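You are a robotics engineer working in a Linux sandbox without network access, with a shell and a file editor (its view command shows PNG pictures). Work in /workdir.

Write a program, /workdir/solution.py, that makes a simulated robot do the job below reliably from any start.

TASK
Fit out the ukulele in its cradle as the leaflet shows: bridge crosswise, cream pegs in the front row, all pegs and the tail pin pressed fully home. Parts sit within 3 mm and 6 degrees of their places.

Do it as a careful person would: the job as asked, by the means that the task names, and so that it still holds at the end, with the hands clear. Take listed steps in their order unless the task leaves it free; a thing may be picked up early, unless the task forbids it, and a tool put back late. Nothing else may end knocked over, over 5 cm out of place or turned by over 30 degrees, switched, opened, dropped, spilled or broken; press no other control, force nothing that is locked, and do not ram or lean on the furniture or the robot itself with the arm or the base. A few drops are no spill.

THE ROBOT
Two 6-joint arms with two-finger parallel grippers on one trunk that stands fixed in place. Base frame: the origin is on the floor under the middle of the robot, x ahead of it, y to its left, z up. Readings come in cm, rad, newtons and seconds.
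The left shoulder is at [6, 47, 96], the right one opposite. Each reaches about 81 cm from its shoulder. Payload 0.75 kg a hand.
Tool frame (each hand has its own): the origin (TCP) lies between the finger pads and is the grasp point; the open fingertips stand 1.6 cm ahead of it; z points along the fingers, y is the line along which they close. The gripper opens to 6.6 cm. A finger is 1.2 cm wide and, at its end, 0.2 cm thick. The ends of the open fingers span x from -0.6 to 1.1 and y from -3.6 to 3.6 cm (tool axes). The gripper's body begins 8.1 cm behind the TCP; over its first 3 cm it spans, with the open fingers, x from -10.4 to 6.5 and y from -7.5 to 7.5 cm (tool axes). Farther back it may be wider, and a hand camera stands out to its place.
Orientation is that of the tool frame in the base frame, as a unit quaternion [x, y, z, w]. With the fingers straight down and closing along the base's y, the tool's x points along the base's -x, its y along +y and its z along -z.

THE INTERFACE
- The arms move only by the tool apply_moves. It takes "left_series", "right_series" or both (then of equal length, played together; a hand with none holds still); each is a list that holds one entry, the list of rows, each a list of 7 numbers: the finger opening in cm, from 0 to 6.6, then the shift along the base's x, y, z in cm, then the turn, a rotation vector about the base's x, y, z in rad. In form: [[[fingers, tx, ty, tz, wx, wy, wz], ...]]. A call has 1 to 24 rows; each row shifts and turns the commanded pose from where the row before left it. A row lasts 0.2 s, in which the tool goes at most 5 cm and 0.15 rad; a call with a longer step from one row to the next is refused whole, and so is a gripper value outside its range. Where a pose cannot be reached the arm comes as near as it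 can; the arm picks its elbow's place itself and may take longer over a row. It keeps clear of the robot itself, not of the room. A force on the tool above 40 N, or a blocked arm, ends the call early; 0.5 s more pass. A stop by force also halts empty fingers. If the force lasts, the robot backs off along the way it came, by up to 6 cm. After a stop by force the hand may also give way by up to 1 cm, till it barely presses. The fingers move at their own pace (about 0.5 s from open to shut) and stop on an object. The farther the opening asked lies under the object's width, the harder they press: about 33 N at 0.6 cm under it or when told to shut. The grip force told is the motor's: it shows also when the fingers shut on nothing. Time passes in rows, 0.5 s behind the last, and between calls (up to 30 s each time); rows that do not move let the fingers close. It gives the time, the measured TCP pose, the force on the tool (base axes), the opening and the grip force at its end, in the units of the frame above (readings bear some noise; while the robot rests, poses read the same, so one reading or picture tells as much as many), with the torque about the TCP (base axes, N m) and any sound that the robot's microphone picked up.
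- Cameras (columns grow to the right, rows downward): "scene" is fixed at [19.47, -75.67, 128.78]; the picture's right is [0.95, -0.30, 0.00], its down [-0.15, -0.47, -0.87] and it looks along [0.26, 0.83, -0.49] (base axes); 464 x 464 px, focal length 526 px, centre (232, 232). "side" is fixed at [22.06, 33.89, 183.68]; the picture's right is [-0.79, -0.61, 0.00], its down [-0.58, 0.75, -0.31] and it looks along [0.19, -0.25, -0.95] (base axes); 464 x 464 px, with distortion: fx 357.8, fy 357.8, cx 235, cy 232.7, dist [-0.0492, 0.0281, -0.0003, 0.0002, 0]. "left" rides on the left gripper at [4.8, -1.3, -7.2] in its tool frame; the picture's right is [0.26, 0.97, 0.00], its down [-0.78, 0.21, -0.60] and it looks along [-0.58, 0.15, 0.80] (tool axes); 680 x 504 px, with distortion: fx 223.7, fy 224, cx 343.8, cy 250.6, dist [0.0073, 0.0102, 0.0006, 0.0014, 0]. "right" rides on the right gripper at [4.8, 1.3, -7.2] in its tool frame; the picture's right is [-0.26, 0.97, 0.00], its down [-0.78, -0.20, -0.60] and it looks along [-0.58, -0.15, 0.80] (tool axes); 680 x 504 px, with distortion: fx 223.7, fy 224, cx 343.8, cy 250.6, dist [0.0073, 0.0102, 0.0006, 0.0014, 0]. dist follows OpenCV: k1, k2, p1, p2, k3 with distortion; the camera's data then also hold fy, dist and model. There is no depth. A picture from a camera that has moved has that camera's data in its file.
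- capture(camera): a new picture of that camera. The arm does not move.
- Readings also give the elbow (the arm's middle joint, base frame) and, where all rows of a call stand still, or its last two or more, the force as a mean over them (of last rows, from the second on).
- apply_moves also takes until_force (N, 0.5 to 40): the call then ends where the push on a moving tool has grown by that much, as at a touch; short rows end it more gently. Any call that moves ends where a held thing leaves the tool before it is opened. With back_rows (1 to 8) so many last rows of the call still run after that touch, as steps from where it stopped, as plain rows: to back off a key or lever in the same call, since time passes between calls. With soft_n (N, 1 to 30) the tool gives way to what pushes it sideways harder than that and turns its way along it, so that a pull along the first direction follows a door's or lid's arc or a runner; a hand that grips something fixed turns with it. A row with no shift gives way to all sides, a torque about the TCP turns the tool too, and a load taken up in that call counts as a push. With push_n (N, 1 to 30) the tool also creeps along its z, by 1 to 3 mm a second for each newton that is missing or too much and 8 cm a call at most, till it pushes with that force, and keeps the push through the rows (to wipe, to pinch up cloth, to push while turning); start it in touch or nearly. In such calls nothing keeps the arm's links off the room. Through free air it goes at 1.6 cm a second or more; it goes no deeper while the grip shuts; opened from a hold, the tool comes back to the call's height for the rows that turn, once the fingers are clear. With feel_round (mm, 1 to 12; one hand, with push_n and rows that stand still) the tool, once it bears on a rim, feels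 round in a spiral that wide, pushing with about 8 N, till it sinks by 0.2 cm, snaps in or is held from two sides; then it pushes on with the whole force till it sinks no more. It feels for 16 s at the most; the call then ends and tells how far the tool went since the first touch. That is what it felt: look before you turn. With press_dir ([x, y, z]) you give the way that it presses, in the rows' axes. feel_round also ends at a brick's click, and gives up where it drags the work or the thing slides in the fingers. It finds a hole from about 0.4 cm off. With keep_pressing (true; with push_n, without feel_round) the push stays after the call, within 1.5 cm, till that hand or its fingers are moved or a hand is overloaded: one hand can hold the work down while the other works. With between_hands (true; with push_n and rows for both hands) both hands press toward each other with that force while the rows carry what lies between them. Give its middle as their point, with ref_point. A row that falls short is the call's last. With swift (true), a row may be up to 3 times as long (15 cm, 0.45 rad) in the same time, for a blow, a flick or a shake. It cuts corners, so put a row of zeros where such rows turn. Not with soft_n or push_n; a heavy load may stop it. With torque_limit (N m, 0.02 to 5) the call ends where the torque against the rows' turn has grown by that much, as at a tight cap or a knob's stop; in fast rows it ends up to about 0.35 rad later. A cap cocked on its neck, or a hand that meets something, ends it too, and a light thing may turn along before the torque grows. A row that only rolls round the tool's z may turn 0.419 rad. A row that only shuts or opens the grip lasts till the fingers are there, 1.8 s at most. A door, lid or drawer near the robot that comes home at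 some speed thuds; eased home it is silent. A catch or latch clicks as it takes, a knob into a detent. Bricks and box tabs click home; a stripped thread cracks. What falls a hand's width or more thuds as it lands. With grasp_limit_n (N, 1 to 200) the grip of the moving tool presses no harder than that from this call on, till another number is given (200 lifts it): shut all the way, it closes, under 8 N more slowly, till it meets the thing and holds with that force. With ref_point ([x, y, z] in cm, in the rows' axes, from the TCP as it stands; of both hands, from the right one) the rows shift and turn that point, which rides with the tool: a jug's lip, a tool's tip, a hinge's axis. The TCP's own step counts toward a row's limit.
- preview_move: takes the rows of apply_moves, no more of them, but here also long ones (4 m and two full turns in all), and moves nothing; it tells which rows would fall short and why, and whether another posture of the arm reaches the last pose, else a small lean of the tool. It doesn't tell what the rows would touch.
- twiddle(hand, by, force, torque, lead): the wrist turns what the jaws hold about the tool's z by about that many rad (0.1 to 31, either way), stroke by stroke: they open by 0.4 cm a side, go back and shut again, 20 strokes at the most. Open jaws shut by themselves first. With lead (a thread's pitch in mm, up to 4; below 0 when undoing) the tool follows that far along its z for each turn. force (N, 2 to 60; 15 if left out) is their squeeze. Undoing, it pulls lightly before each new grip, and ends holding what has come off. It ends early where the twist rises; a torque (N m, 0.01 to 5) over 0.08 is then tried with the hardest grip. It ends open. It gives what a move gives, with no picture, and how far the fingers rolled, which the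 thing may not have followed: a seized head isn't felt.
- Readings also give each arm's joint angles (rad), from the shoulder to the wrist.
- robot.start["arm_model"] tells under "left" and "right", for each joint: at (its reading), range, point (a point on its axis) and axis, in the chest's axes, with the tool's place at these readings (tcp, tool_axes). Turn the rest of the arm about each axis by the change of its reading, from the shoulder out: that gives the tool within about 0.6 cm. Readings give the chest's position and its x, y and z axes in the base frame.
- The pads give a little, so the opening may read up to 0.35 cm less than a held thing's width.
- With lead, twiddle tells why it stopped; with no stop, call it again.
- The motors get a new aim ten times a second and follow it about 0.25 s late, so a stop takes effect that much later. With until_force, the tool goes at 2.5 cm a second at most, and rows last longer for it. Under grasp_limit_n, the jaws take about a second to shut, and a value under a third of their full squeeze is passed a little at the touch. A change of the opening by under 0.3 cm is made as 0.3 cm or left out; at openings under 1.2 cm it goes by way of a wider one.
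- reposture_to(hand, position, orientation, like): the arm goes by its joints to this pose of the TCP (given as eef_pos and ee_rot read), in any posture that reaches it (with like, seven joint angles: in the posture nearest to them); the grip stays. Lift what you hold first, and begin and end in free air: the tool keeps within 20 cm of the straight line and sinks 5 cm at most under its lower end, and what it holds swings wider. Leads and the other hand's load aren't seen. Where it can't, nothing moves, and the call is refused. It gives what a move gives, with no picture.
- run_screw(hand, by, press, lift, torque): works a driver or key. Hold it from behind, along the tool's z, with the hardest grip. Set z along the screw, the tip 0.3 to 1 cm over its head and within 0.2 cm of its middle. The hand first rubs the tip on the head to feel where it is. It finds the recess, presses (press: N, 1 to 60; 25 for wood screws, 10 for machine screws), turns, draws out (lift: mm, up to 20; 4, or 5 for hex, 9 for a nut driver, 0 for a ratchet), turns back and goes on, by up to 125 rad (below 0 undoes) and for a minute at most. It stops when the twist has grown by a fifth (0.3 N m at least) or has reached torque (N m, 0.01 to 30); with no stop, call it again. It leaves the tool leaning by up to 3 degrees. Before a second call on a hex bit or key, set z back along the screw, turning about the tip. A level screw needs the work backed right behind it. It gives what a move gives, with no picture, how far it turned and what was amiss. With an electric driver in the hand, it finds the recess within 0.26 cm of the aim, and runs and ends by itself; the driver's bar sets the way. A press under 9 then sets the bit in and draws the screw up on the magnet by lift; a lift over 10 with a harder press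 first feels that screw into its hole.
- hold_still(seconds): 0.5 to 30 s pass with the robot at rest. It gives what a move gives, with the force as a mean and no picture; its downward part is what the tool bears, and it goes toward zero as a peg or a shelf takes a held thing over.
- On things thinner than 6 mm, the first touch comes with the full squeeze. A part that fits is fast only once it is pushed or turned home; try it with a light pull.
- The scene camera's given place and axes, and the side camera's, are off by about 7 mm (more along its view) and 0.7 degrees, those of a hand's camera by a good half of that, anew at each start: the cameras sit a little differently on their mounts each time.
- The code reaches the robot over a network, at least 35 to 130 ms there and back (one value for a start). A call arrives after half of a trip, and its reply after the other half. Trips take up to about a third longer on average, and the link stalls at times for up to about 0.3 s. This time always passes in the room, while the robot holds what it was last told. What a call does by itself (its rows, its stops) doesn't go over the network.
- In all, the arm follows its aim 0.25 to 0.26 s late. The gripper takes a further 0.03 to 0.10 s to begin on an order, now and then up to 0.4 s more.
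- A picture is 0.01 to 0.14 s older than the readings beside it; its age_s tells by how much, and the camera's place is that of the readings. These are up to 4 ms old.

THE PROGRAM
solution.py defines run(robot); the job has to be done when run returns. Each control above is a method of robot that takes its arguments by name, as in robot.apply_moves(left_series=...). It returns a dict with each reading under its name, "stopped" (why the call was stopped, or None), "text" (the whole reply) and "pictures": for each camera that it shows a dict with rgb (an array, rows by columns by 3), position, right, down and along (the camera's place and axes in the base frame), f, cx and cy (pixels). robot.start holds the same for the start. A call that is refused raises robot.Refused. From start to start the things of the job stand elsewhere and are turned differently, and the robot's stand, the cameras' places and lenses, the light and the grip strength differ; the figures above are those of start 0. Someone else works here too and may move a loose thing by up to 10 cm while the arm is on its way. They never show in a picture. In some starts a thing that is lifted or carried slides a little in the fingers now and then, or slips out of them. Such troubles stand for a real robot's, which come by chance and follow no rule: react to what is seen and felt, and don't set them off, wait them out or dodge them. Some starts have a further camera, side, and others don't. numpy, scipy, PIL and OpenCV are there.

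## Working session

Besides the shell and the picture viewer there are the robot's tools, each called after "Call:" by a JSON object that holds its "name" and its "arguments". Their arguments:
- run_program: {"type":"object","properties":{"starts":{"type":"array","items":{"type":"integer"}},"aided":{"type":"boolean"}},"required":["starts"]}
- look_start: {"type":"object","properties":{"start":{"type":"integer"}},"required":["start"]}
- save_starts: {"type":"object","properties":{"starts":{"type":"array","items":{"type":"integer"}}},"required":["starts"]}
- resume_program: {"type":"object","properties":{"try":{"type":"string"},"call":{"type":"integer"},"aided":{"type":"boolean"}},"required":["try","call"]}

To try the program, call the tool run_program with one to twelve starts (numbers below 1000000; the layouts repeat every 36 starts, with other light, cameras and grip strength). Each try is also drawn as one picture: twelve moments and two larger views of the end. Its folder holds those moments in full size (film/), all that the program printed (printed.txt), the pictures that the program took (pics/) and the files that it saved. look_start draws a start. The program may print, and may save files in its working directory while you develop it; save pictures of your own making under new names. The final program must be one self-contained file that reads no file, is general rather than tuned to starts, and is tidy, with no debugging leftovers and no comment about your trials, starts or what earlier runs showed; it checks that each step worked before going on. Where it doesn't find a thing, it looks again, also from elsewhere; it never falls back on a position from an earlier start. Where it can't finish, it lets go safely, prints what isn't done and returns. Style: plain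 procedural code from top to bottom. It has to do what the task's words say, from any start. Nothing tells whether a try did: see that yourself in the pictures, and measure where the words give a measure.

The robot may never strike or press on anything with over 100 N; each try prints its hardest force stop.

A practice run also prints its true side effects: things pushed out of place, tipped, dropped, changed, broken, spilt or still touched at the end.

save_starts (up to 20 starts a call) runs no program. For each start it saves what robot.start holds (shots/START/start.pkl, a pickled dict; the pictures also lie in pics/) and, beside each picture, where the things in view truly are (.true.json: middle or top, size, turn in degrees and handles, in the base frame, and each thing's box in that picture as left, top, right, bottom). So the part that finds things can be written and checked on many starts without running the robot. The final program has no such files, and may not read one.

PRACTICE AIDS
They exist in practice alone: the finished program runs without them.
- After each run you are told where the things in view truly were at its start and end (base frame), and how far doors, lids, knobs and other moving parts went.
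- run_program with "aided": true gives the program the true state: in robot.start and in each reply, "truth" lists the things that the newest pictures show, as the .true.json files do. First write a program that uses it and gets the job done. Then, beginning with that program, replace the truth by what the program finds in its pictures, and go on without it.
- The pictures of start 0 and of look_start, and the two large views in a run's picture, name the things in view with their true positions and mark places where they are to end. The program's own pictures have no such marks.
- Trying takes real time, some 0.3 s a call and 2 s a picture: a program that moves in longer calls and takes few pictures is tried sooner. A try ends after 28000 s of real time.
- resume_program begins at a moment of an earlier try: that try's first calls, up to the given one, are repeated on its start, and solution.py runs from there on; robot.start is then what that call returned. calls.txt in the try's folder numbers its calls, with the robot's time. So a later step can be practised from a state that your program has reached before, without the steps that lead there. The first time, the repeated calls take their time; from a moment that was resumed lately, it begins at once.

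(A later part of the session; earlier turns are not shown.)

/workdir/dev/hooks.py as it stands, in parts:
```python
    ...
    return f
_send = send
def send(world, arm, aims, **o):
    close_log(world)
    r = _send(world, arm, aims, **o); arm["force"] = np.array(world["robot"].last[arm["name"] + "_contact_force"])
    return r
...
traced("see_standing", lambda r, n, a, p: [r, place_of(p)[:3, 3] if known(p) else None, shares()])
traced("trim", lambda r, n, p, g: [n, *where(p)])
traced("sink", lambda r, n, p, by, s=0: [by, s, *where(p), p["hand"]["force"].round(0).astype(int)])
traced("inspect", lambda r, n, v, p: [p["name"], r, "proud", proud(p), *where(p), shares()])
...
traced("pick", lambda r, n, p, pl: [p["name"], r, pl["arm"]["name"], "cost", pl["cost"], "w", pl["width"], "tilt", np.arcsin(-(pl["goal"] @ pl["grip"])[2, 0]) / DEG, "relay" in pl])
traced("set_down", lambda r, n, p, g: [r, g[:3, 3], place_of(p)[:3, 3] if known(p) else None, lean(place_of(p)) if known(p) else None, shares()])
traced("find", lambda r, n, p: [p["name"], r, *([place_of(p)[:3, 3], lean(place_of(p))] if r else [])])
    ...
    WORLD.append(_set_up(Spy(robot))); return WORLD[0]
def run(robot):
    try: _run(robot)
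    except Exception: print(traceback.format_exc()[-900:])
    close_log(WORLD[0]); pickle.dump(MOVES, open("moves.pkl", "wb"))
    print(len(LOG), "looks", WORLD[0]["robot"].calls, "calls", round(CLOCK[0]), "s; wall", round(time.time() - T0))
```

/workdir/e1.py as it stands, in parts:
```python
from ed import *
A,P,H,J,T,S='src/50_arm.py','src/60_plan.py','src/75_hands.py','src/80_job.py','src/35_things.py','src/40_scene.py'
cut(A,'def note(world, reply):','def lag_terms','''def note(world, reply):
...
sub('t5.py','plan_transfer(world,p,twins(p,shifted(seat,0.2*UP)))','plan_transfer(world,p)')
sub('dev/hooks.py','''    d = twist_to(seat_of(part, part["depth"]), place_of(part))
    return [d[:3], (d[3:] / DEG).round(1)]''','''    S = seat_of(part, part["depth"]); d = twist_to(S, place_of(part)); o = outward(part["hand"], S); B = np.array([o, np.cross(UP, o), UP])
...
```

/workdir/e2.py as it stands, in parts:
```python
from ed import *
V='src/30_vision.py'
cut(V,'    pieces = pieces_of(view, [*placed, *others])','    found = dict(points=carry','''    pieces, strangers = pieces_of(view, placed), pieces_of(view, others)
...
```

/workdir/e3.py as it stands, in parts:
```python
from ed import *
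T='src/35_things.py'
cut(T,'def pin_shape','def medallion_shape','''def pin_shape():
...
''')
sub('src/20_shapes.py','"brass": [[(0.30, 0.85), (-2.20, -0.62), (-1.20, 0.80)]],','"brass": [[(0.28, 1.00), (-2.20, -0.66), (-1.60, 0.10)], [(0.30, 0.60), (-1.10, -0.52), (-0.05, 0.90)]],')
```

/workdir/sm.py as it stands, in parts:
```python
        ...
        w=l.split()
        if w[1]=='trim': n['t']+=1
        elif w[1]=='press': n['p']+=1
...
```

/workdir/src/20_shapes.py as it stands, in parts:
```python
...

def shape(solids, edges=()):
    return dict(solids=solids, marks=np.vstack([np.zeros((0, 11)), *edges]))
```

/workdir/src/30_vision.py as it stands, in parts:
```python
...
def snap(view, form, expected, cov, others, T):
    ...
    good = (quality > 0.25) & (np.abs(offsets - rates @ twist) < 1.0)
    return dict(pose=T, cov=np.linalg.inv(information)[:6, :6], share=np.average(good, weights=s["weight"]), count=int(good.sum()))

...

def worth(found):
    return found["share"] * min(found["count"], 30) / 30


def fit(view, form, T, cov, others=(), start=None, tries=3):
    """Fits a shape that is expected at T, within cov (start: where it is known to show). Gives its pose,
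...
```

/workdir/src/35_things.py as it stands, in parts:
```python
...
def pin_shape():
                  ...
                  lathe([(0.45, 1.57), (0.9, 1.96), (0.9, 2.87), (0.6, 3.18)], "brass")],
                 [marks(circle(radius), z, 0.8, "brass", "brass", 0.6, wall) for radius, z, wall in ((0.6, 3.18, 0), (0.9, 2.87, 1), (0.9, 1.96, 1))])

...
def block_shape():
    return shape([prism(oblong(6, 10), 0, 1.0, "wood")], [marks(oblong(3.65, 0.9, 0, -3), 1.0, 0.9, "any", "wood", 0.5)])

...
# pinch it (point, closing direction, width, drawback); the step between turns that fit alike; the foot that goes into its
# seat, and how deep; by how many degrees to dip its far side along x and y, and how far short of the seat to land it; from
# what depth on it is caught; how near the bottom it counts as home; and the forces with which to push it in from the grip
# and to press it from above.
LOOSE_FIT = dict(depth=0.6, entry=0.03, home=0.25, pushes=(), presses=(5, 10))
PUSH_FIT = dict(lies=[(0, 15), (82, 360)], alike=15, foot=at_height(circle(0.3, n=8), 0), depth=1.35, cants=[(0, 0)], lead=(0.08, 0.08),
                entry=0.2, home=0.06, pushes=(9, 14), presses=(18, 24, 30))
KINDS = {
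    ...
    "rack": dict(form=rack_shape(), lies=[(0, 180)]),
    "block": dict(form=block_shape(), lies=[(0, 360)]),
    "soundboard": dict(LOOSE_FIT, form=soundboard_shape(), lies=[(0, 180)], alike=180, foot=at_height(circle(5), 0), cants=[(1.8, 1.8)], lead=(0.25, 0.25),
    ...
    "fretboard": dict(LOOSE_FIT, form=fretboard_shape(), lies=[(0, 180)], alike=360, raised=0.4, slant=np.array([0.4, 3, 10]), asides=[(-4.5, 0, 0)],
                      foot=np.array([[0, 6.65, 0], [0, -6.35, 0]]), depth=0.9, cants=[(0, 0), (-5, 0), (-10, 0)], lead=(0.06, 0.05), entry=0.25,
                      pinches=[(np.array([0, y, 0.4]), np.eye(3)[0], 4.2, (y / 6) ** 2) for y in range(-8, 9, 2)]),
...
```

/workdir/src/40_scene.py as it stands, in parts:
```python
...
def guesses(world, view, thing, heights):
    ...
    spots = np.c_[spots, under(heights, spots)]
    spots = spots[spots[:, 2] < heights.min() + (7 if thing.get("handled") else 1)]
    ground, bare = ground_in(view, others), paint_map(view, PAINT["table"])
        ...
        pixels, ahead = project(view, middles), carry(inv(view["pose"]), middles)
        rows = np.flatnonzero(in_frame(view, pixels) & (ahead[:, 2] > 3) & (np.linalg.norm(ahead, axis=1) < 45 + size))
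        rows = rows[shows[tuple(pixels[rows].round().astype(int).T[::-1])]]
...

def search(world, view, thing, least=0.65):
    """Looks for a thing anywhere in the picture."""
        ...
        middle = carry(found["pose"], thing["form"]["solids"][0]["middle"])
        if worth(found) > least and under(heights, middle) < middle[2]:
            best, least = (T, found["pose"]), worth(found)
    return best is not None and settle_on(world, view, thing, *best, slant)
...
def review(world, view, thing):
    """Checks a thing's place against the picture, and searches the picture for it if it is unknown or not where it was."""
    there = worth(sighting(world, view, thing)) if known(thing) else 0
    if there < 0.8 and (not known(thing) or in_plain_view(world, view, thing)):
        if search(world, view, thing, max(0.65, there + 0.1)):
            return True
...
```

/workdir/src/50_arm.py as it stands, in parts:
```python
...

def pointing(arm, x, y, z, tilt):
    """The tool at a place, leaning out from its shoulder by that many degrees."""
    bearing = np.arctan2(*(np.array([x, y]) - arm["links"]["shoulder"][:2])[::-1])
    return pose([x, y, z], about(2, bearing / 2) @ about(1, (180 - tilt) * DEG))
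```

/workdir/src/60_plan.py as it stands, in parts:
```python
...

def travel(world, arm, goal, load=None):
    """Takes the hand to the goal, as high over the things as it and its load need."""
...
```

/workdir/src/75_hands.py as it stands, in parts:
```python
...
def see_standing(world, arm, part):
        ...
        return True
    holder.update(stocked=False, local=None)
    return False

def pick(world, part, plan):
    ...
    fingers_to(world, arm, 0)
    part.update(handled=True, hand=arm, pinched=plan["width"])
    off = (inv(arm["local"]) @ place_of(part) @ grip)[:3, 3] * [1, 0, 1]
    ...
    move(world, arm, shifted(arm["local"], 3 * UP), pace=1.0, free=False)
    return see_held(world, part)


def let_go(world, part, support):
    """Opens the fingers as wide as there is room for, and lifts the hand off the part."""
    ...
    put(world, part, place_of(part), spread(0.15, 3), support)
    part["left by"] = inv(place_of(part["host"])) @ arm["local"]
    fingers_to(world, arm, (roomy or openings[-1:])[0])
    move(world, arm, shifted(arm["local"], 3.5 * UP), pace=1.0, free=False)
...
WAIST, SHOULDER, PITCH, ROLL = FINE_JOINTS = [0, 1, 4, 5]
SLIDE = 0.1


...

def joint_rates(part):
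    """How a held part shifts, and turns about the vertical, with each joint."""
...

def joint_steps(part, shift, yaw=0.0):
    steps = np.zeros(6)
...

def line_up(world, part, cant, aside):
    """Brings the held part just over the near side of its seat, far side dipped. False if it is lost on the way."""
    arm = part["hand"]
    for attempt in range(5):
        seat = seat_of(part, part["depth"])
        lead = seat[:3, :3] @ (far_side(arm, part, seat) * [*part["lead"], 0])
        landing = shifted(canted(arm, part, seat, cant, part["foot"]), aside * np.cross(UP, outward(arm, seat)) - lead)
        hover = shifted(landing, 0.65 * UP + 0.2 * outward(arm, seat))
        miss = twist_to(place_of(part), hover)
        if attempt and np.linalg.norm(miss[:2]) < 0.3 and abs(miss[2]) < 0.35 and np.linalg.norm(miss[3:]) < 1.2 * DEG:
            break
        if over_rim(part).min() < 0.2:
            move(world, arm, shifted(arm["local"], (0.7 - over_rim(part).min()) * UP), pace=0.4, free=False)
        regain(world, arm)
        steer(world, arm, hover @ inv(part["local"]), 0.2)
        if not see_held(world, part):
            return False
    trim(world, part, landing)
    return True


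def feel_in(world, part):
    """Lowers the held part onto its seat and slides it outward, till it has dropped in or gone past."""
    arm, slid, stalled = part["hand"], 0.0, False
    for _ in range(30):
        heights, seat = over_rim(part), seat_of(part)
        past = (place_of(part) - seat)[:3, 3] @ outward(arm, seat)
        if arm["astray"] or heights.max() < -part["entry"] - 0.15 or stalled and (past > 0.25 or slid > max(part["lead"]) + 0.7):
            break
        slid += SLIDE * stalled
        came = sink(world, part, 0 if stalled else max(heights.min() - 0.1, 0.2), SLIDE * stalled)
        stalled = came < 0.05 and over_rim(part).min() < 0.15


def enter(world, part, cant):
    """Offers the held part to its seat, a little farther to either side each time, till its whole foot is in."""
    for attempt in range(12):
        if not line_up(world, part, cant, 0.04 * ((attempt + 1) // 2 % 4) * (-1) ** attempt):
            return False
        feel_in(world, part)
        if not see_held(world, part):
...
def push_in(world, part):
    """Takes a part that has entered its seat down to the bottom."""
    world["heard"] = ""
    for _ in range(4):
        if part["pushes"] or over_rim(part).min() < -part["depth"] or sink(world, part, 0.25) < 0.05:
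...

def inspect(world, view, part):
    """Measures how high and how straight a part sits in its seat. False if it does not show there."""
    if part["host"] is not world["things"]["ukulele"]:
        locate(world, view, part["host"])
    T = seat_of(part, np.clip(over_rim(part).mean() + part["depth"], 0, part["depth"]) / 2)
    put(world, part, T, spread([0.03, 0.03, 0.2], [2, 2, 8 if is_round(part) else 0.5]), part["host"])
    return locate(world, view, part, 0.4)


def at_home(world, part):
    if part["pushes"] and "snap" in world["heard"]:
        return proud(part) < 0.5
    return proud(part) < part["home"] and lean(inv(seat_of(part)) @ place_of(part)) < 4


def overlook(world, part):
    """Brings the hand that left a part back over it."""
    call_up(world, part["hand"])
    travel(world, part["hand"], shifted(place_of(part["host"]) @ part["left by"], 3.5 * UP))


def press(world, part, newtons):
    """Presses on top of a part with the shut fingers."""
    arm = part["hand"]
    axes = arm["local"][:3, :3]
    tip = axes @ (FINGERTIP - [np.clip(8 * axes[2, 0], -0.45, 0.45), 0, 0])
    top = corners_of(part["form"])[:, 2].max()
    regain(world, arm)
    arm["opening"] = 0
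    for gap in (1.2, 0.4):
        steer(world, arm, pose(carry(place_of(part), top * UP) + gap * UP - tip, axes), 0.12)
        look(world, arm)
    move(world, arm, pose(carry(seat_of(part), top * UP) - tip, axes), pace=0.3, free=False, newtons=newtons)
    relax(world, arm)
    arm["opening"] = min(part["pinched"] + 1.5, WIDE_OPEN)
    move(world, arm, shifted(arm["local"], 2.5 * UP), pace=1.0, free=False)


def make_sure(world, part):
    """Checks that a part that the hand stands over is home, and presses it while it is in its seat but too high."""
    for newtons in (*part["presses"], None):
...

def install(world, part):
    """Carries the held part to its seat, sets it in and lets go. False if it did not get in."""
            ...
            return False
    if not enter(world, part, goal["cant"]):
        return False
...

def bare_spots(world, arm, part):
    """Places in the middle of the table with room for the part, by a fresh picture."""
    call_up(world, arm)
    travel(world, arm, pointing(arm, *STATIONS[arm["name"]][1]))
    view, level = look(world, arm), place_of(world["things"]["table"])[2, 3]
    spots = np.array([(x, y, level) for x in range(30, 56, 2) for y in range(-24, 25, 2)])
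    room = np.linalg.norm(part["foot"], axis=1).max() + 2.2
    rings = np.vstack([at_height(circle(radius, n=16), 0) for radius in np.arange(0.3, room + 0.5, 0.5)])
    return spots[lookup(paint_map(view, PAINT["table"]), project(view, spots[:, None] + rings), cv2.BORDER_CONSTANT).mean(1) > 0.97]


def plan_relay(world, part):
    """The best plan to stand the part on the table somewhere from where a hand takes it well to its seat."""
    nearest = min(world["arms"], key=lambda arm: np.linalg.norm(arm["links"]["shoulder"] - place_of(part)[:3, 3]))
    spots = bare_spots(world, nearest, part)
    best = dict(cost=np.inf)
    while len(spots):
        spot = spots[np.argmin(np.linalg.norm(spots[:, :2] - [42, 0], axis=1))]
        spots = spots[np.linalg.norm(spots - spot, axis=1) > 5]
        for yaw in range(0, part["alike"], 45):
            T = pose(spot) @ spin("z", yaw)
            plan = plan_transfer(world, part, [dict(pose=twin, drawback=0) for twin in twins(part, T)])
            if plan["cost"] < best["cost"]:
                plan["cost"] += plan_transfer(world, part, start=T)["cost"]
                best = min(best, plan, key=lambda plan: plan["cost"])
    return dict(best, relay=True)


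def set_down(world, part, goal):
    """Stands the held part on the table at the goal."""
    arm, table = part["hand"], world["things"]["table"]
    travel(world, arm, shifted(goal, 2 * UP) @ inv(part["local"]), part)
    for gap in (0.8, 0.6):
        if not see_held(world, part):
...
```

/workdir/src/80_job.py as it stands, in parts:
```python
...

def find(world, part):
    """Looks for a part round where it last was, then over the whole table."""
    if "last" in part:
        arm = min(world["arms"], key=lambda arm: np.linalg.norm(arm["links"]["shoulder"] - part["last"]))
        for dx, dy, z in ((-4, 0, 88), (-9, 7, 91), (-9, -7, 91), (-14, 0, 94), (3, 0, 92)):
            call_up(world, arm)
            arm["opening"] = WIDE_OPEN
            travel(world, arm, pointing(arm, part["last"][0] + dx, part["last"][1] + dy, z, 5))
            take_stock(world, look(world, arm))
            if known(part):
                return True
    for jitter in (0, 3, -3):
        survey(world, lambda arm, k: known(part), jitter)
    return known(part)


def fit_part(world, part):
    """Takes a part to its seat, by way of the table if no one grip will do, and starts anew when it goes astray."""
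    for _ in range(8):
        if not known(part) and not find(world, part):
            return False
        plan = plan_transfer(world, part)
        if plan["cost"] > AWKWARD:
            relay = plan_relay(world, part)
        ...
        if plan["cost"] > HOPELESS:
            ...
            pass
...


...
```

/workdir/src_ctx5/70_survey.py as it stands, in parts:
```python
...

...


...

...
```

View /workdir/v/a.png

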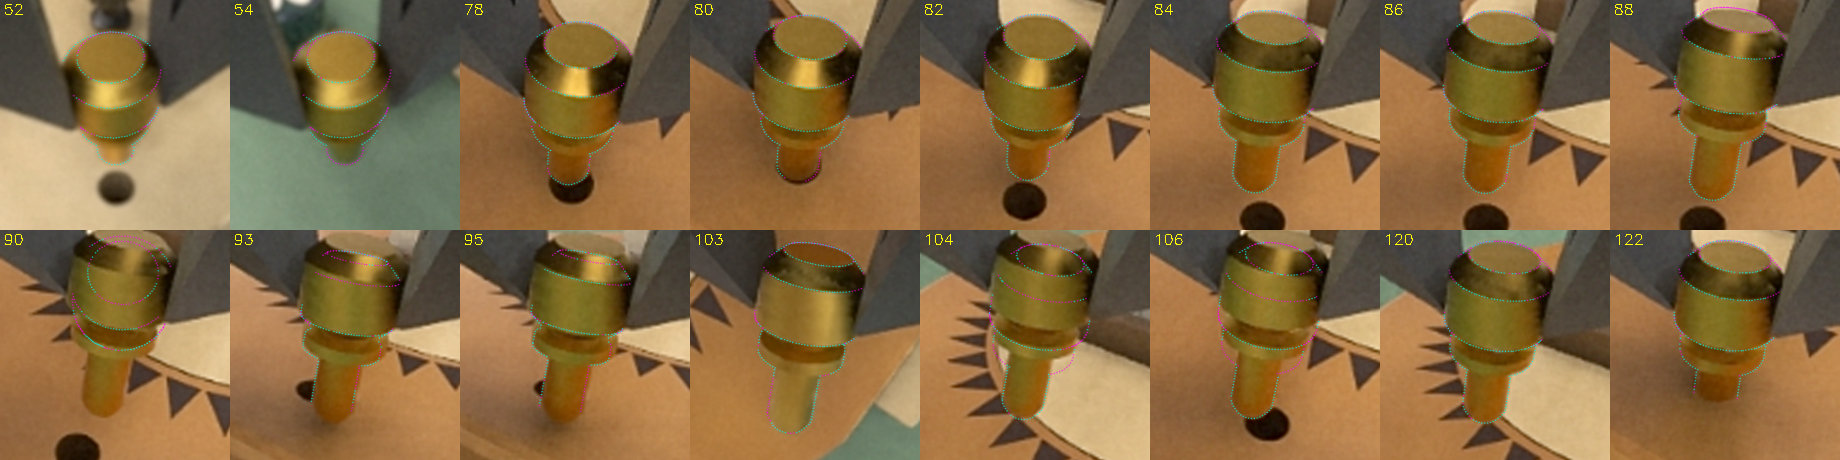

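```bash
cd /workdir; cat > e4.py <<'EOF'
from ed import *
A,P,H,J,T,S,V,U='src/50_arm.py','src/60_plan.py','src/75_hands.py','src/80_job.py','src/35_things.py','src/40_scene.py','src/30_vision.py','src/70_survey.py'
sub('src/20_shapes.py','''def shape(solids, edges=()):
    return dict(solids=solids, marks=np.vstack([np.zeros((0, 11)), *edges]))''','''def shape(solids, edges=(), showing=1.0):
    """Of a shiny thing's edges only a share is showing."""
    return dict(solids=solids, marks=np.vstack([np.zeros((0, 11)), *edges]), showing=showing)''')
sub(T,'((0.6, 3.18, 0), (0.9, 2.87, 1), (0.9, 1.96, 1))])','((0.6, 3.18, 0), (0.9, 2.87, 1), (0.9, 1.96, 1))], 0.82)')
sub(V,'share=np.average(good, weights=s["weight"]), count','share=np.average(good, weights=s["weight"]) / form["showing"], count')
sub(V,'''def worth(found):
    return found["share"] * min(found["count"], 30) / 30


''','')
sub(T,'[marks(oblong(3.65, 0.9, 0, -3), 1.0, 0.9, "any", "wood", 0.5)])','[marks(oblong(3.65, 0.9, 0, y), 1.0, 0.9, "any", "wood", 0.2) for y in (-3, 3)])')
sub(T,'"block": dict(form=block_shape(), lies=[(0, 360)])','"block": dict(form=block_shape(), lies=[(0, 180)])')
sub(S,'def search(world','''def worth(thing, found):
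    """The share of a thing's edges that were found, marked down if they are few for its size."""
    return found["share"] * min(found["count"] / max(30, 5 * np.ptp(corners_of(thing["form"]), axis=0).max()), 1)


def search(world''')
sub(S,'if worth(found) > least','if worth(thing, found) > least')
sub(S,'found["pose"]), worth(found)','found["pose"]), worth(thing, found)')
sub(S,'''    there = worth(sighting(world, view, thing)) if known(thing) else 0
    if there < 0.8 and''','''    there = worth(thing, sighting(world, view, thing)) if known(thing) else 0
    if there < 0.7 and''')
sub(S,'max(0.65, there + 0.1)','max(0.65, there + 0.12)')
sub(S,'''(np.linalg.norm(ahead, axis=1) < 45 + size))''','''(np.linalg.norm(ahead, axis=1) < np.minimum(45 + size, 3 * (view["pose"][2, 3] - middles[:, 2]))))''')
cut(U,'def stock(','def survey','''def stock(world, view, holder):
    """Enters what stands in a holder, which is turned whichever way round the picture bears out."""
    parts = [part for part in world["parts"] if part.get("kept", [None])[0] is holder and not known(part)]
    fingers = [(view["fingers"], place_of(view["arm"]))]
    ways = [holder["local"] @ spin("z", degrees) for degrees in (0, 180)]
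    shares = np.array([[fit(view, part["form"], place_of(holder["on"]) @ way @ part["kept"][1], spread(0.2, 1), fingers, tries=1)["share"]
                        for part in parts] for way in ways])
    best = shares.sum(1).argmax()
    if shares[best].sum() > 0.3 * len(parts) + 0.25:
        holder.update(local=ways[best], stocked=True)
        for part, share in zip(parts, shares[best]):
            if share > 0.6 or "hand" not in part:
                put(world, part, place_of(holder) @ part["kept"][1], lever(spread([0.04, 0.04, 0.02], [1.5, 1.5, 5]), -1.3 * UP), holder)


def unstock(world, holder):
    holder.update(stocked=False, local=None)
    for part in world["parts"]:
        if part["on"] is holder:
            part.update(on=None, local=None)


def take_stock(world, view):
    """Checks or finds all that stands free on the table."""
    for thing in world["things"].values():
        if "form" not in thing or "done" in thing or thing.get("stocked") or thing["name"] == "ukulele" and view["placed"]:
            continue
        if "kept" not in thing or "hand" in thing and thing["on"] is not thing["kept"][0]:
            if review(world, view, thing) and thing["name"] in ("rack", "block"):
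                stock(world, view, thing)


''')
sub(S,'thing.get("handled")','"hand" in thing')
sub(H,'''    holder.update(stocked=False, local=None)
    return False''','''    unstock(world, holder)
    return False''')
sub(H,'part.update(handled=True, hand=arm,','holder = part["on"]\n    part.update(hand=arm,')
sub(H,'''    return see_held(world, part)


def let_go''','''    if not held(part) and holder.get("stocked"):
        unstock(world, holder)
    return see_held(world, part)


def let_go''')
sub(H,'''    part["left by"] = inv(place_of(part["host"])) @ arm["local"]
''','')
sub(A,'''def pointing(arm, x, y, z, tilt):
    """The tool at a place, leaning out from its shoulder by that many degrees."""
    bearing = np.arctan2(*(np.array([x, y]) - arm["links"]["shoulder"][:2])[::-1])
    return pose([x, y, z], about(2, bearing / 2) @ about(1, (180 - tilt) * DEG))''','''def pointing(arm, x, y, z, tilt, swing=0.5):
    """The tool at a place, leaning by that many degrees: straight ahead (swing 0), or away from its shoulder (swing 1)."""
    bearing = np.arctan2(*(np.array([x, y]) - arm["links"]["shoulder"][:2])[::-1])
    return pose([x, y, z], about(2, swing * bearing) @ about(1, (180 - tilt) * DEG))''')
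sub(P,'def travel(','''def reach_for(arms, point):
    """The arm that best puts its fingertips on a point, and the most upright pose in which it does so with ease."""
    tilts, options = np.arange(0, 55, 5), []
    for arm in arms:
        tools = np.array([pointing(arm, *point, tilt, 1) @ pose(-FINGERTIP) for tilt in tilts])
        costs = strain(arm, tools) + (tilts / 25) ** 2
        options.append((costs.min(), arm, tools[costs.argmin()]))
    return min(options, key=lambda option: option[0])[1:]


def travel(''')
cut(H,'def joint_steps','def line_up','''def sink(world, part, by, shift=np.zeros(3), yaw=0.0):
    """Lowers a held part by the shoulder alone, while waist and wrist make up the rest of a shift and a turn.
    The elbow, which sticks, is left alone. Tells how far the part came down."""
    arm, before, rates = part["hand"], place_of(part)[2, 3], joint_rates(part)
    aim = arm["aim"].copy()
    aim[FINE_JOINTS] += np.linalg.solve(rates[:, FINE_JOINTS], [*shift, yaw])
    lag = lag_terms(arm, arm["q"], np.ones(6))[SHOULDER] @ arm["lags"][SHOULDER]
    aim[SHOULDER] = arm["q"][SHOULDER] + lag - by / rates[2, SHOULDER]
    send(world, arm, [(arm["aim"] + aim) / 2, aim])
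    return before - place_of(part)[2, 3]


def bottom_out(world, part, most):
    """Lowers a held part till it bears on something, or by that much."""
    push, end = 0.25, place_of(part)[2, 3] - most
    while push < 0.6 and place_of(part)[2, 3] > end and not part["hand"]["astray"]:
        push += 0.15 * (sink(world, part, push) < 0.06)


''')
cut(H,'def line_up','def inspect','''def line_up(world, part, cant, aside):
    """Brings the held part just over the near side of its seat, far side dipped. Gives the pose in which it is to land."""
    arm = part["hand"]
    for attempt in range(6):
        seat = seat_of(part, part["depth"])
        landing = shifted(canted(arm, part, seat, cant, part["foot"]), aside - lead_of(part))
        hover = shifted(landing, 0.7 * UP + 0.2 * outward(arm, seat))
        miss = twist_to(place_of(part), hover)
        if attempt and np.linalg.norm(miss[:2]) < 0.35 and abs(miss[2]) < 0.35 and np.linalg.norm(miss[3:]) < 1.5 * DEG:
            break
        if over_rim(part).min() < 0.2:
            move(world, arm, shifted(arm["local"], (0.8 - over_rim(part).min()) * UP), pace=0.4, free=False)
        regain(world, arm)
        steer(world, arm, hover @ inv(part["local"]), 0.2)
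        if not see_held(world, part):
            break
    return landing


def feel_in(world, part, landing):
    """Steers the held part down on the landing. From there it slides across the seat till it drops in or gets nowhere."""
    arm, push, stalls, lead = part["hand"], 0.2, 0, lead_of(part)
    for _ in range(30):
        heights = over_rim(part)
        if arm["astray"] or heights.max() < -part["entry"] - 0.18 or stalls > 4 + np.linalg.norm(lead) / 0.06:
            break
        miss = twist_to(place_of(part), shifted(landing, 2 * lead * (stalls > 0)))
        rates = joint_rates(part)[:3, SHOULDER]
        shift = (0.7 * (miss[:3] - min(miss[2], 0) * rates / rates[2])).clip(-0.08, 0.08) * [1, 1, 0]
        came = sink(world, part, max(push, heights.min() / 2), shift, 0 if is_round(part) or stalls else 0.6 * miss[5])
        if came > 0.05:
            push = 0.2
        elif over_rim(part).min() < -0.04 or push > 0.6:
            push, stalls = push + np.clip(part["bearing"] - push, -0.15, 0.15), stalls + 1
        else:
            push += 0.15


def enter(world, part, cant):
    """Offers the held part to its seat, a little farther off the middle each time, till its whole foot is in."""
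    for attempt in range(10):
        aside = 0.04 * np.sqrt(attempt) * np.array([np.cos(2.4 * attempt), np.sin(2.4 * attempt), 0])
        landing = line_up(world, part, cant, aside)
        if held(part):
            feel_in(world, part, landing)
        if not see_held(world, part) or strain(part["hand"], seat_of(part) @ inv(part["local"])) > HOPELESS and not caught(part):
            return False
        if caught(part):
            return True
    return False


def bear_down(world, arm, goal, newtons):
    """Pushes straight down toward the goal. If nothing snaps, the wrist rocks a little, as only a straight push takes a peg home."""
    if move(world, arm, goal, pace=0.3, free=False, newtons=newtons) and newtons > 12 and "snap" not in world["heard"]:
        aim = arm["aim"].copy()
        aim[PITCH] = arm["q"][PITCH] + bearing_down(arm, newtons)[PITCH]
        send(world, arm, [aim + np.eye(6)[PITCH] * degrees * DEG for degrees in (0, 0, 0.4, 0.8, 0.8, 0.3, -0.3, -0.7, -0.7, 0)])


def push_in(world, part):
    """Takes a part that has entered its seat as far down as the grip will."""
    if not part["pushes"]:
        bottom_out(world, part, over_rim(part).min() + part["depth"] + 0.05)
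    for newtons in part["pushes"]:
        if "snap" not in world["heard"] and (newtons == part["pushes"][0] or see_held(world, part)):
            bear_down(world, part["hand"], seat_of(part, 0.2) @ inv(part["local"]), newtons)


''')
sub(H,'SLIDE = 0.1\n','')
sub(H,'def joint_rates','''def lead_of(part):
    """From where the part is to land to the middle of its seat."""
    seat = seat_of(part)
    return seat[:3, :3] @ (far_side(part["hand"], part, seat) * [*part["lead"], 0])


def joint_rates''')
cut(H,'def inspect','def install','''def inspect(world, view, part):
    """Measures how high and how straight a part sits in its seat. False if it does not show there."""
    if part["host"] is not world["things"]["ukulele"]:
        locate(world, view, part["host"])
    T = seat_of(part, 0.2) if known(part) else place_of(part["host"]) @ part["seat"]
    put(world, part, T, spread([0.03, 0.03, 0.2], [2, 2, 30 if is_round(part) else 0.5]), part["host"])
    return locate(world, view, part, 0.55, spread([0.1, 0.1, 0.4], 6))


def in_seat(part):
    return over_rim(part).min() < -0.15 and off_seat(part) < 0.3


def overlook(world, part, height=4.0, swing=0.0):
    """A look at a part's seat from above."""
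    top = carry(place_of(part["host"]) @ part["seat"], corners_of(part["form"])[:, 2].max() * UP)
    arm, tool = reach_for(world["arms"], top + height * UP)
    call_up(world, arm)
    arm["opening"] = WIDE_OPEN
    travel(world, arm, twisted(tool, np.r_[0, 0, 0, swing * DEG * UP]))
    return look(world, arm)


def press(world, part, newtons):
    """Presses on top of a part with the shut fingers."""
    top = corners_of(part["form"])[:, 2].max() * UP
    arm, tool = reach_for(world["arms"], carry(place_of(part), top))
    axes = tool[:3, :3]
    tip = axes @ (FINGERTIP - [np.clip(8 * axes[2, 0], -0.45, 0.45), 0, 0])
    call_up(world, arm)
    arm["opening"] = 0
    travel(world, arm, pose(carry(place_of(part), top) + 2 * UP - tip, axes))
    look(world, arm)
    steer(world, arm, pose(carry(place_of(part), top) + 0.5 * UP - tip, axes), 0.12)
    look(world, arm)
    bear_down(world, arm, pose(carry(seat_of(part, 0.2), top) - tip, axes), newtons)
    relax(world, arm)
    move(world, arm, shifted(arm["local"], 2.5 * UP), pace=1.0, free=False)
    fingers_to(world, arm, 4)
    return arm


def make_sure(world, part):
    """Checks that a part is home, and presses it while it is in its seat but not home. A push fit is home once it has snapped."""
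    arm = part["hand"]
    for newtons in (*part["presses"], None):
        snapped = bool(part["pushes"]) and "snap" in world["heard"]
        seen = inspect(world, look(world, arm), part) or snapped or any(inspect(world, overlook(world, part, 4, swing), part) for swing in (25, -25))
        if snapped or seen and proud(part) < part["home"] and lean(inv(seat_of(part)) @ place_of(part)) < 4:
            return True
        if not seen:
            part.update(last=place_of(part)[:3, 3], local=None)
        if not seen or not in_seat(part) or newtons is None:
            return False
        arm = press(world, part, newtons)


''')
sub(H,'''    if not enter(world, part, goal["cant"]):''','''    world["heard"] = ""
    if not enter(world, part, goal["cant"]):''')
cut(H,'def set_down',None,'''def set_down(world, part, goals):
    """Stands the held part on the table, in the one of the poses that suits the grip."""
    arm, table = part["hand"], world["things"]["table"]
    goal = best_goal(world, part, goals)["pose"]
    travel(world, arm, shifted(goal, 2.5 * UP) @ inv(part["local"]), part)
    for gap in (1.0, 0.7):
        if not see_held(world, part):
            return False
        regain(world, arm)
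        steer(world, arm, shifted(goal, gap * UP) @ inv(part["local"]), 0.25)
    bottom_out(world, part, place_of(part)[2, 3] - goal[2, 3] + 1)
    let_go(world, part, table)
    loosen(world, part, spread([0.2, 0.2, 0.1], 3))
    return review(world, look(world, arm), part)


def put_aside(world, part):
    """Frees the hand of a part that would not go in."""
    move(world, part["hand"], shifted(part["hand"]["local"], 3 * UP), pace=1.0, free=False)
    spots = bare_spots(world, part["hand"], part)
    if held(part) and spots:
        set_down(world, part, [goal for spot in spots for lie in part["lies"] for goal in resting(part, spot, lie[0], range(0, 360, 45))])


''')
cut(H,'def bare_spots','def set_down','''def bare_spots(world, arm, part):
    """Places in the middle of the table with room for the part, by a fresh picture."""
    call_up(world, arm)
    travel(world, arm, pointing(arm, *STATIONS[arm["name"]][1]), part if part["on"] is arm else None)
    view, level = look(world, arm), place_of(world["things"]["table"])[2, 3]
    spots = np.array([(x, y, level) for x in range(30, 56, 2) for y in range(-24, 25, 2)])
    room = np.linalg.norm(part["foot"], axis=1).max() + 2.2
    rings = np.vstack([at_height(circle(radius, n=16), 0) for radius in np.arange(0.3, room + 0.5, 0.5)])
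    spots = spots[lookup(paint_map(view, PAINT["table"]), project(view, spots[:, None] + rings), cv2.BORDER_CONSTANT).mean(1) > 0.97]
    chosen = []
    for spot in spots[np.argsort(np.linalg.norm(spots[:, :2] - [42, 0], axis=1))]:
        chosen += [spot] * all(np.linalg.norm(spot - other) > 5 for other in chosen)
    return chosen


def resting(part, spot, tip, yaws):
    return [dict(pose=pose(spot) @ spin("z", yaw) @ lying(part, tip), drawback=0) for yaw in yaws]


def plan_relay(world, part):
    """The best plan to stand the part on the table somewhere from where a hand takes it well to its seat."""
    best = dict(cost=np.inf)
    for spot in bare_spots(world, reach_for(world["arms"], place_of(part)[:3, 3])[0], part):
        for yaw in range(0, part["alike"], 45):
            goals = resting(part, spot, 0, range(yaw, 360, part["alike"]))
            plan = dict(plan_transfer(world, part, goals), relay=goals)
            if plan["cost"] < best["cost"]:
                plan["cost"] += plan_transfer(world, part, start=goals[0]["pose"])["cost"]
                best = min(best, plan, key=lambda plan: plan["cost"])
    return best


''')
cut(J,'def find(','def run(','''def find(world, part):
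    """Looks for a part round where it last was, then over the whole table."""
    for dx, dy, height in ((0, 0, 9), (-4, 7, 12), (-4, -7, 12), (-9, 0, 16), (6, 0, 12)) if "last" in part else ():
        arm, tool = reach_for(world["arms"], np.r_[part["last"][:2] + [dx, dy], TABLE_HEIGHT + 3 + height])
        call_up(world, arm)
        arm["opening"] = WIDE_OPEN
        travel(world, arm, tool)
        take_stock(world, look(world, arm))
        if known(part):
            return True
    for jitter in (0, 3, -3):
        survey(world, lambda arm, k: known(part), jitter)
    return known(part)


def fit_part(world, part):
    """Takes a part to its seat, by way of the table if no one grip will do, and starts anew when it goes astray."""
    for _ in range(10):
        if not known(part) and not find(world, part):
            return False
        plan = plan_transfer(world, part)
        if plan["cost"] > AWKWARD:
            relay = plan_relay(world, part)
            plan = relay if relay["cost"] + AWKWARD / 2 < plan["cost"] else plan
        if plan["cost"] > HOPELESS:
            return False
        if not pick(world, part, plan):
            pass
        elif "relay" in plan:
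            set_down(world, part, plan["relay"])
        elif install(world, part):
            if make_sure(world, part):
                return True
            if part["pushes"] and known(part) and in_seat(part):
                return False
        elif held(part):
            put_aside(world, part)
        if part["on"] is plan["arm"]:
            part.update(last=place_of(part)[:3, 3], local=None, on=None)
            fingers_to(world, plan["arm"], WIDE_OPEN)
    return False


''')
sub(T,'''# seat, and how deep; by how many degrees to dip its far side along x and y, and how far short of the seat to land it; from
# what depth on it is caught; how near the bottom it counts as home; and the forces with which to push it in from the grip
# and to press it from above.
LOOSE_FIT = dict(depth=0.6, entry''','''# seat, and how deep; by how many degrees to dip its far side along x and y, how far short of the seat to land it, and how
# far below to aim while it bears on the rim; from what depth on it is caught; how near the bottom it counts as home; and
# the forces with which to push it in from the grip and to press it from above.
LOOSE_FIT = dict(depth=0.6, bearing=0.1, entry''')
sub(T,'''lead=(0.08, 0.08),
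                entry=0.2, home=0.06, pushes=(9, 14), presses=(18, 24, 30))''','''lead=(0, 0),
                bearing=0.5, entry=0.2, home=-np.inf, pushes=(7, 14), presses=(18, 22, 26, 30, 26, 30))''')
sub(T,'lead=(0.06, 0.05), entry=0.25,','lead=(0.03, 0.03), bearing=0.4, entry=0.25,')
D='dev/hooks.py'
sub(D,'''traced("trim", lambda r, n, p, g: [n, *where(p)])\n''','''traced("line_up", lambda r, n, p, *a: [n, *where(p)])\n''')
sub(D,'lambda r, n, p, by, s=0: [by, s, *where(p)','lambda r, n, p, by, *a: [by, *where(p)')
sub(D,'[r, g[:3, 3], place_of','[r, g[0]["pose"][:3, 3], place_of')
sub(D,'    r = _send(world, arm, aims, **o); arm["force"]','    r = _send(world, arm, aims, **o); SENDS.append((len(LOG), arm["name"], arm["aim"], arm["q"], len(aims))); arm["force"]')
sub(D,'_send = send\n','_send, SENDS = send, []\n')
sub(D,'pickle.dump(MOVES, open("moves.pkl", "wb"))','pickle.dump(MOVES, open("moves.pkl", "wb")); pickle.dump(SENDS, open("sends.pkl", "wb"))')
sub(D,'traceback.format_exc()[-900:]','traceback.format_exc()[-500:] if "budget" not in traceback.format_exc() else "budget"')
sub('sm.py',"=='trim'","=='line_up'")
EOF
python3 e4.py && ./b.sh dev/hooks.py && python3 t5.py 3 15; cat t2.py; python3 - <<'EOF'
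import ast,builtins
t=ast.parse(open('/workdir/solution.py').read()); defs=set(dir(builtins))
for n in ast.walk(t):
    if isinstance(n,(ast.FunctionDef,ast.ClassDef)): defs.add(n.name)
    elif isinstance(n,ast.arg): defs.add(n.arg)
    elif isinstance(n,ast.Name) and isinstance(n.ctx,ast.Store): defs.add(n.id)
    elif isinstance(n,ast.alias): defs.add(n.asname or n.name)
print({n.id for n in ast.walk(t) if isinstance(n,ast.Name) and n.id not in defs})
EOF
```

```text
3: sou l2.2/23w1.8  fre r0.3/10  nut l168.5/6w0.8  sad l1.8/31w0.4  tai r167.3/5  med r1.9/39  med l1.0/29  bla r0.0/10  bla r0.0/10  bla r0.1/10  bla r0.1/10  cre r0.1/10  cre r0.2/10  cre r0.2/10  cre r0.3/10   3.1
15: sou l1.6/28w1.8  fre r0.4/5  nut r0.3/6w0.8  sad l1.9/31w0.4  tai r6.3/50  med r0.2/19  med l1.2/29  bla r0.2/10  bla r0.2/10  bla r0.2/10  bla r0.2/10  cre r0.4/10  cre r0.4/10  cre r0.5/10  cre r0.5/10   3.2
from eng import *
_fit=fit
def fit(*a,**k):
    global last
    last=_fit(*a,**k); return last
ims=[]
import eng; eng.fit=fit
for st in map(int,sys.argv[1:]):
    start,out=pickle.load(open(f'runs/010_start{st}/survey.pkl','rb'))
    robot=Fake(start)
    world=dict(robot=robot,things={},cov=np.zeros((0,0)))
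    put(world,add_thing(world,'table'),pose([50,0,TABLE_HEIGHT]),spread([0,0,.5],0))
    world['arms']=[add_arm(world,h) for h in('left','right')]
    for n in ('ukulele','rack','block','soundboard','fretboard','nut'): add_thing(world,n,**KINDS[n])
    for n in ('medallion 1','medallion 2'): add_thing(world,n,**KINDS['medallion'])
    TR=truth(st)
    if 0: print('START',st,[(t['name'][-5:],t['centre'][:2],t['yaw']+90) for t in truth(st) if 'peg' not in t['name']])
    for k in (2,3,0,1,6,7,4):
        h,q,w,p=out[k]; arm=world['things'][h]; arm['width']=w; robot.next=p
        t0=time.time(); v=look(world,arm)
        fm=arm['mount'] is not arm['told_mount']
        s=f'{k} {v["placed"]} {fm} '
        for n,t in world['things'].items():
            if 'form' not in t: continue
            if not known(t): r=search(world,v,t); w='S'
            elif n!='ukulele': r=locate(world,v,t); w='l'
            else: continue
            if r: s+=f' {w}:{n[:3]} {last["share"]:.2f}/{last["count"]}'
        print(s.replace("True","T"))
        if k in (3,6,7): ims.append(draw(v,around_it(world),[(v["fingers"],arm["local"])],sc=1)[::-1,::-1])
    for n,t in world['things'].items():
        c=[x for x in TR if n.split()[0] in x['name']]
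        if c and 'form' in t and n!='ukulele':
            if not known(t): print(n,'MISSING',end='; '); continue
            T=place_of(t); x=min(c,key=lambda x:np.linalg.norm(T[:2,3]-x['centre'][:2])); per=t['lies'][0][1]
            print(n[:3],(T[:2,3]-x['centre'][:2]).round(1),round((heading(T)-x['yaw']-90+per/2)%per-per/2),end='; ')
    print()
mont(ims,3,'v/a.png',0.9)
set()
```

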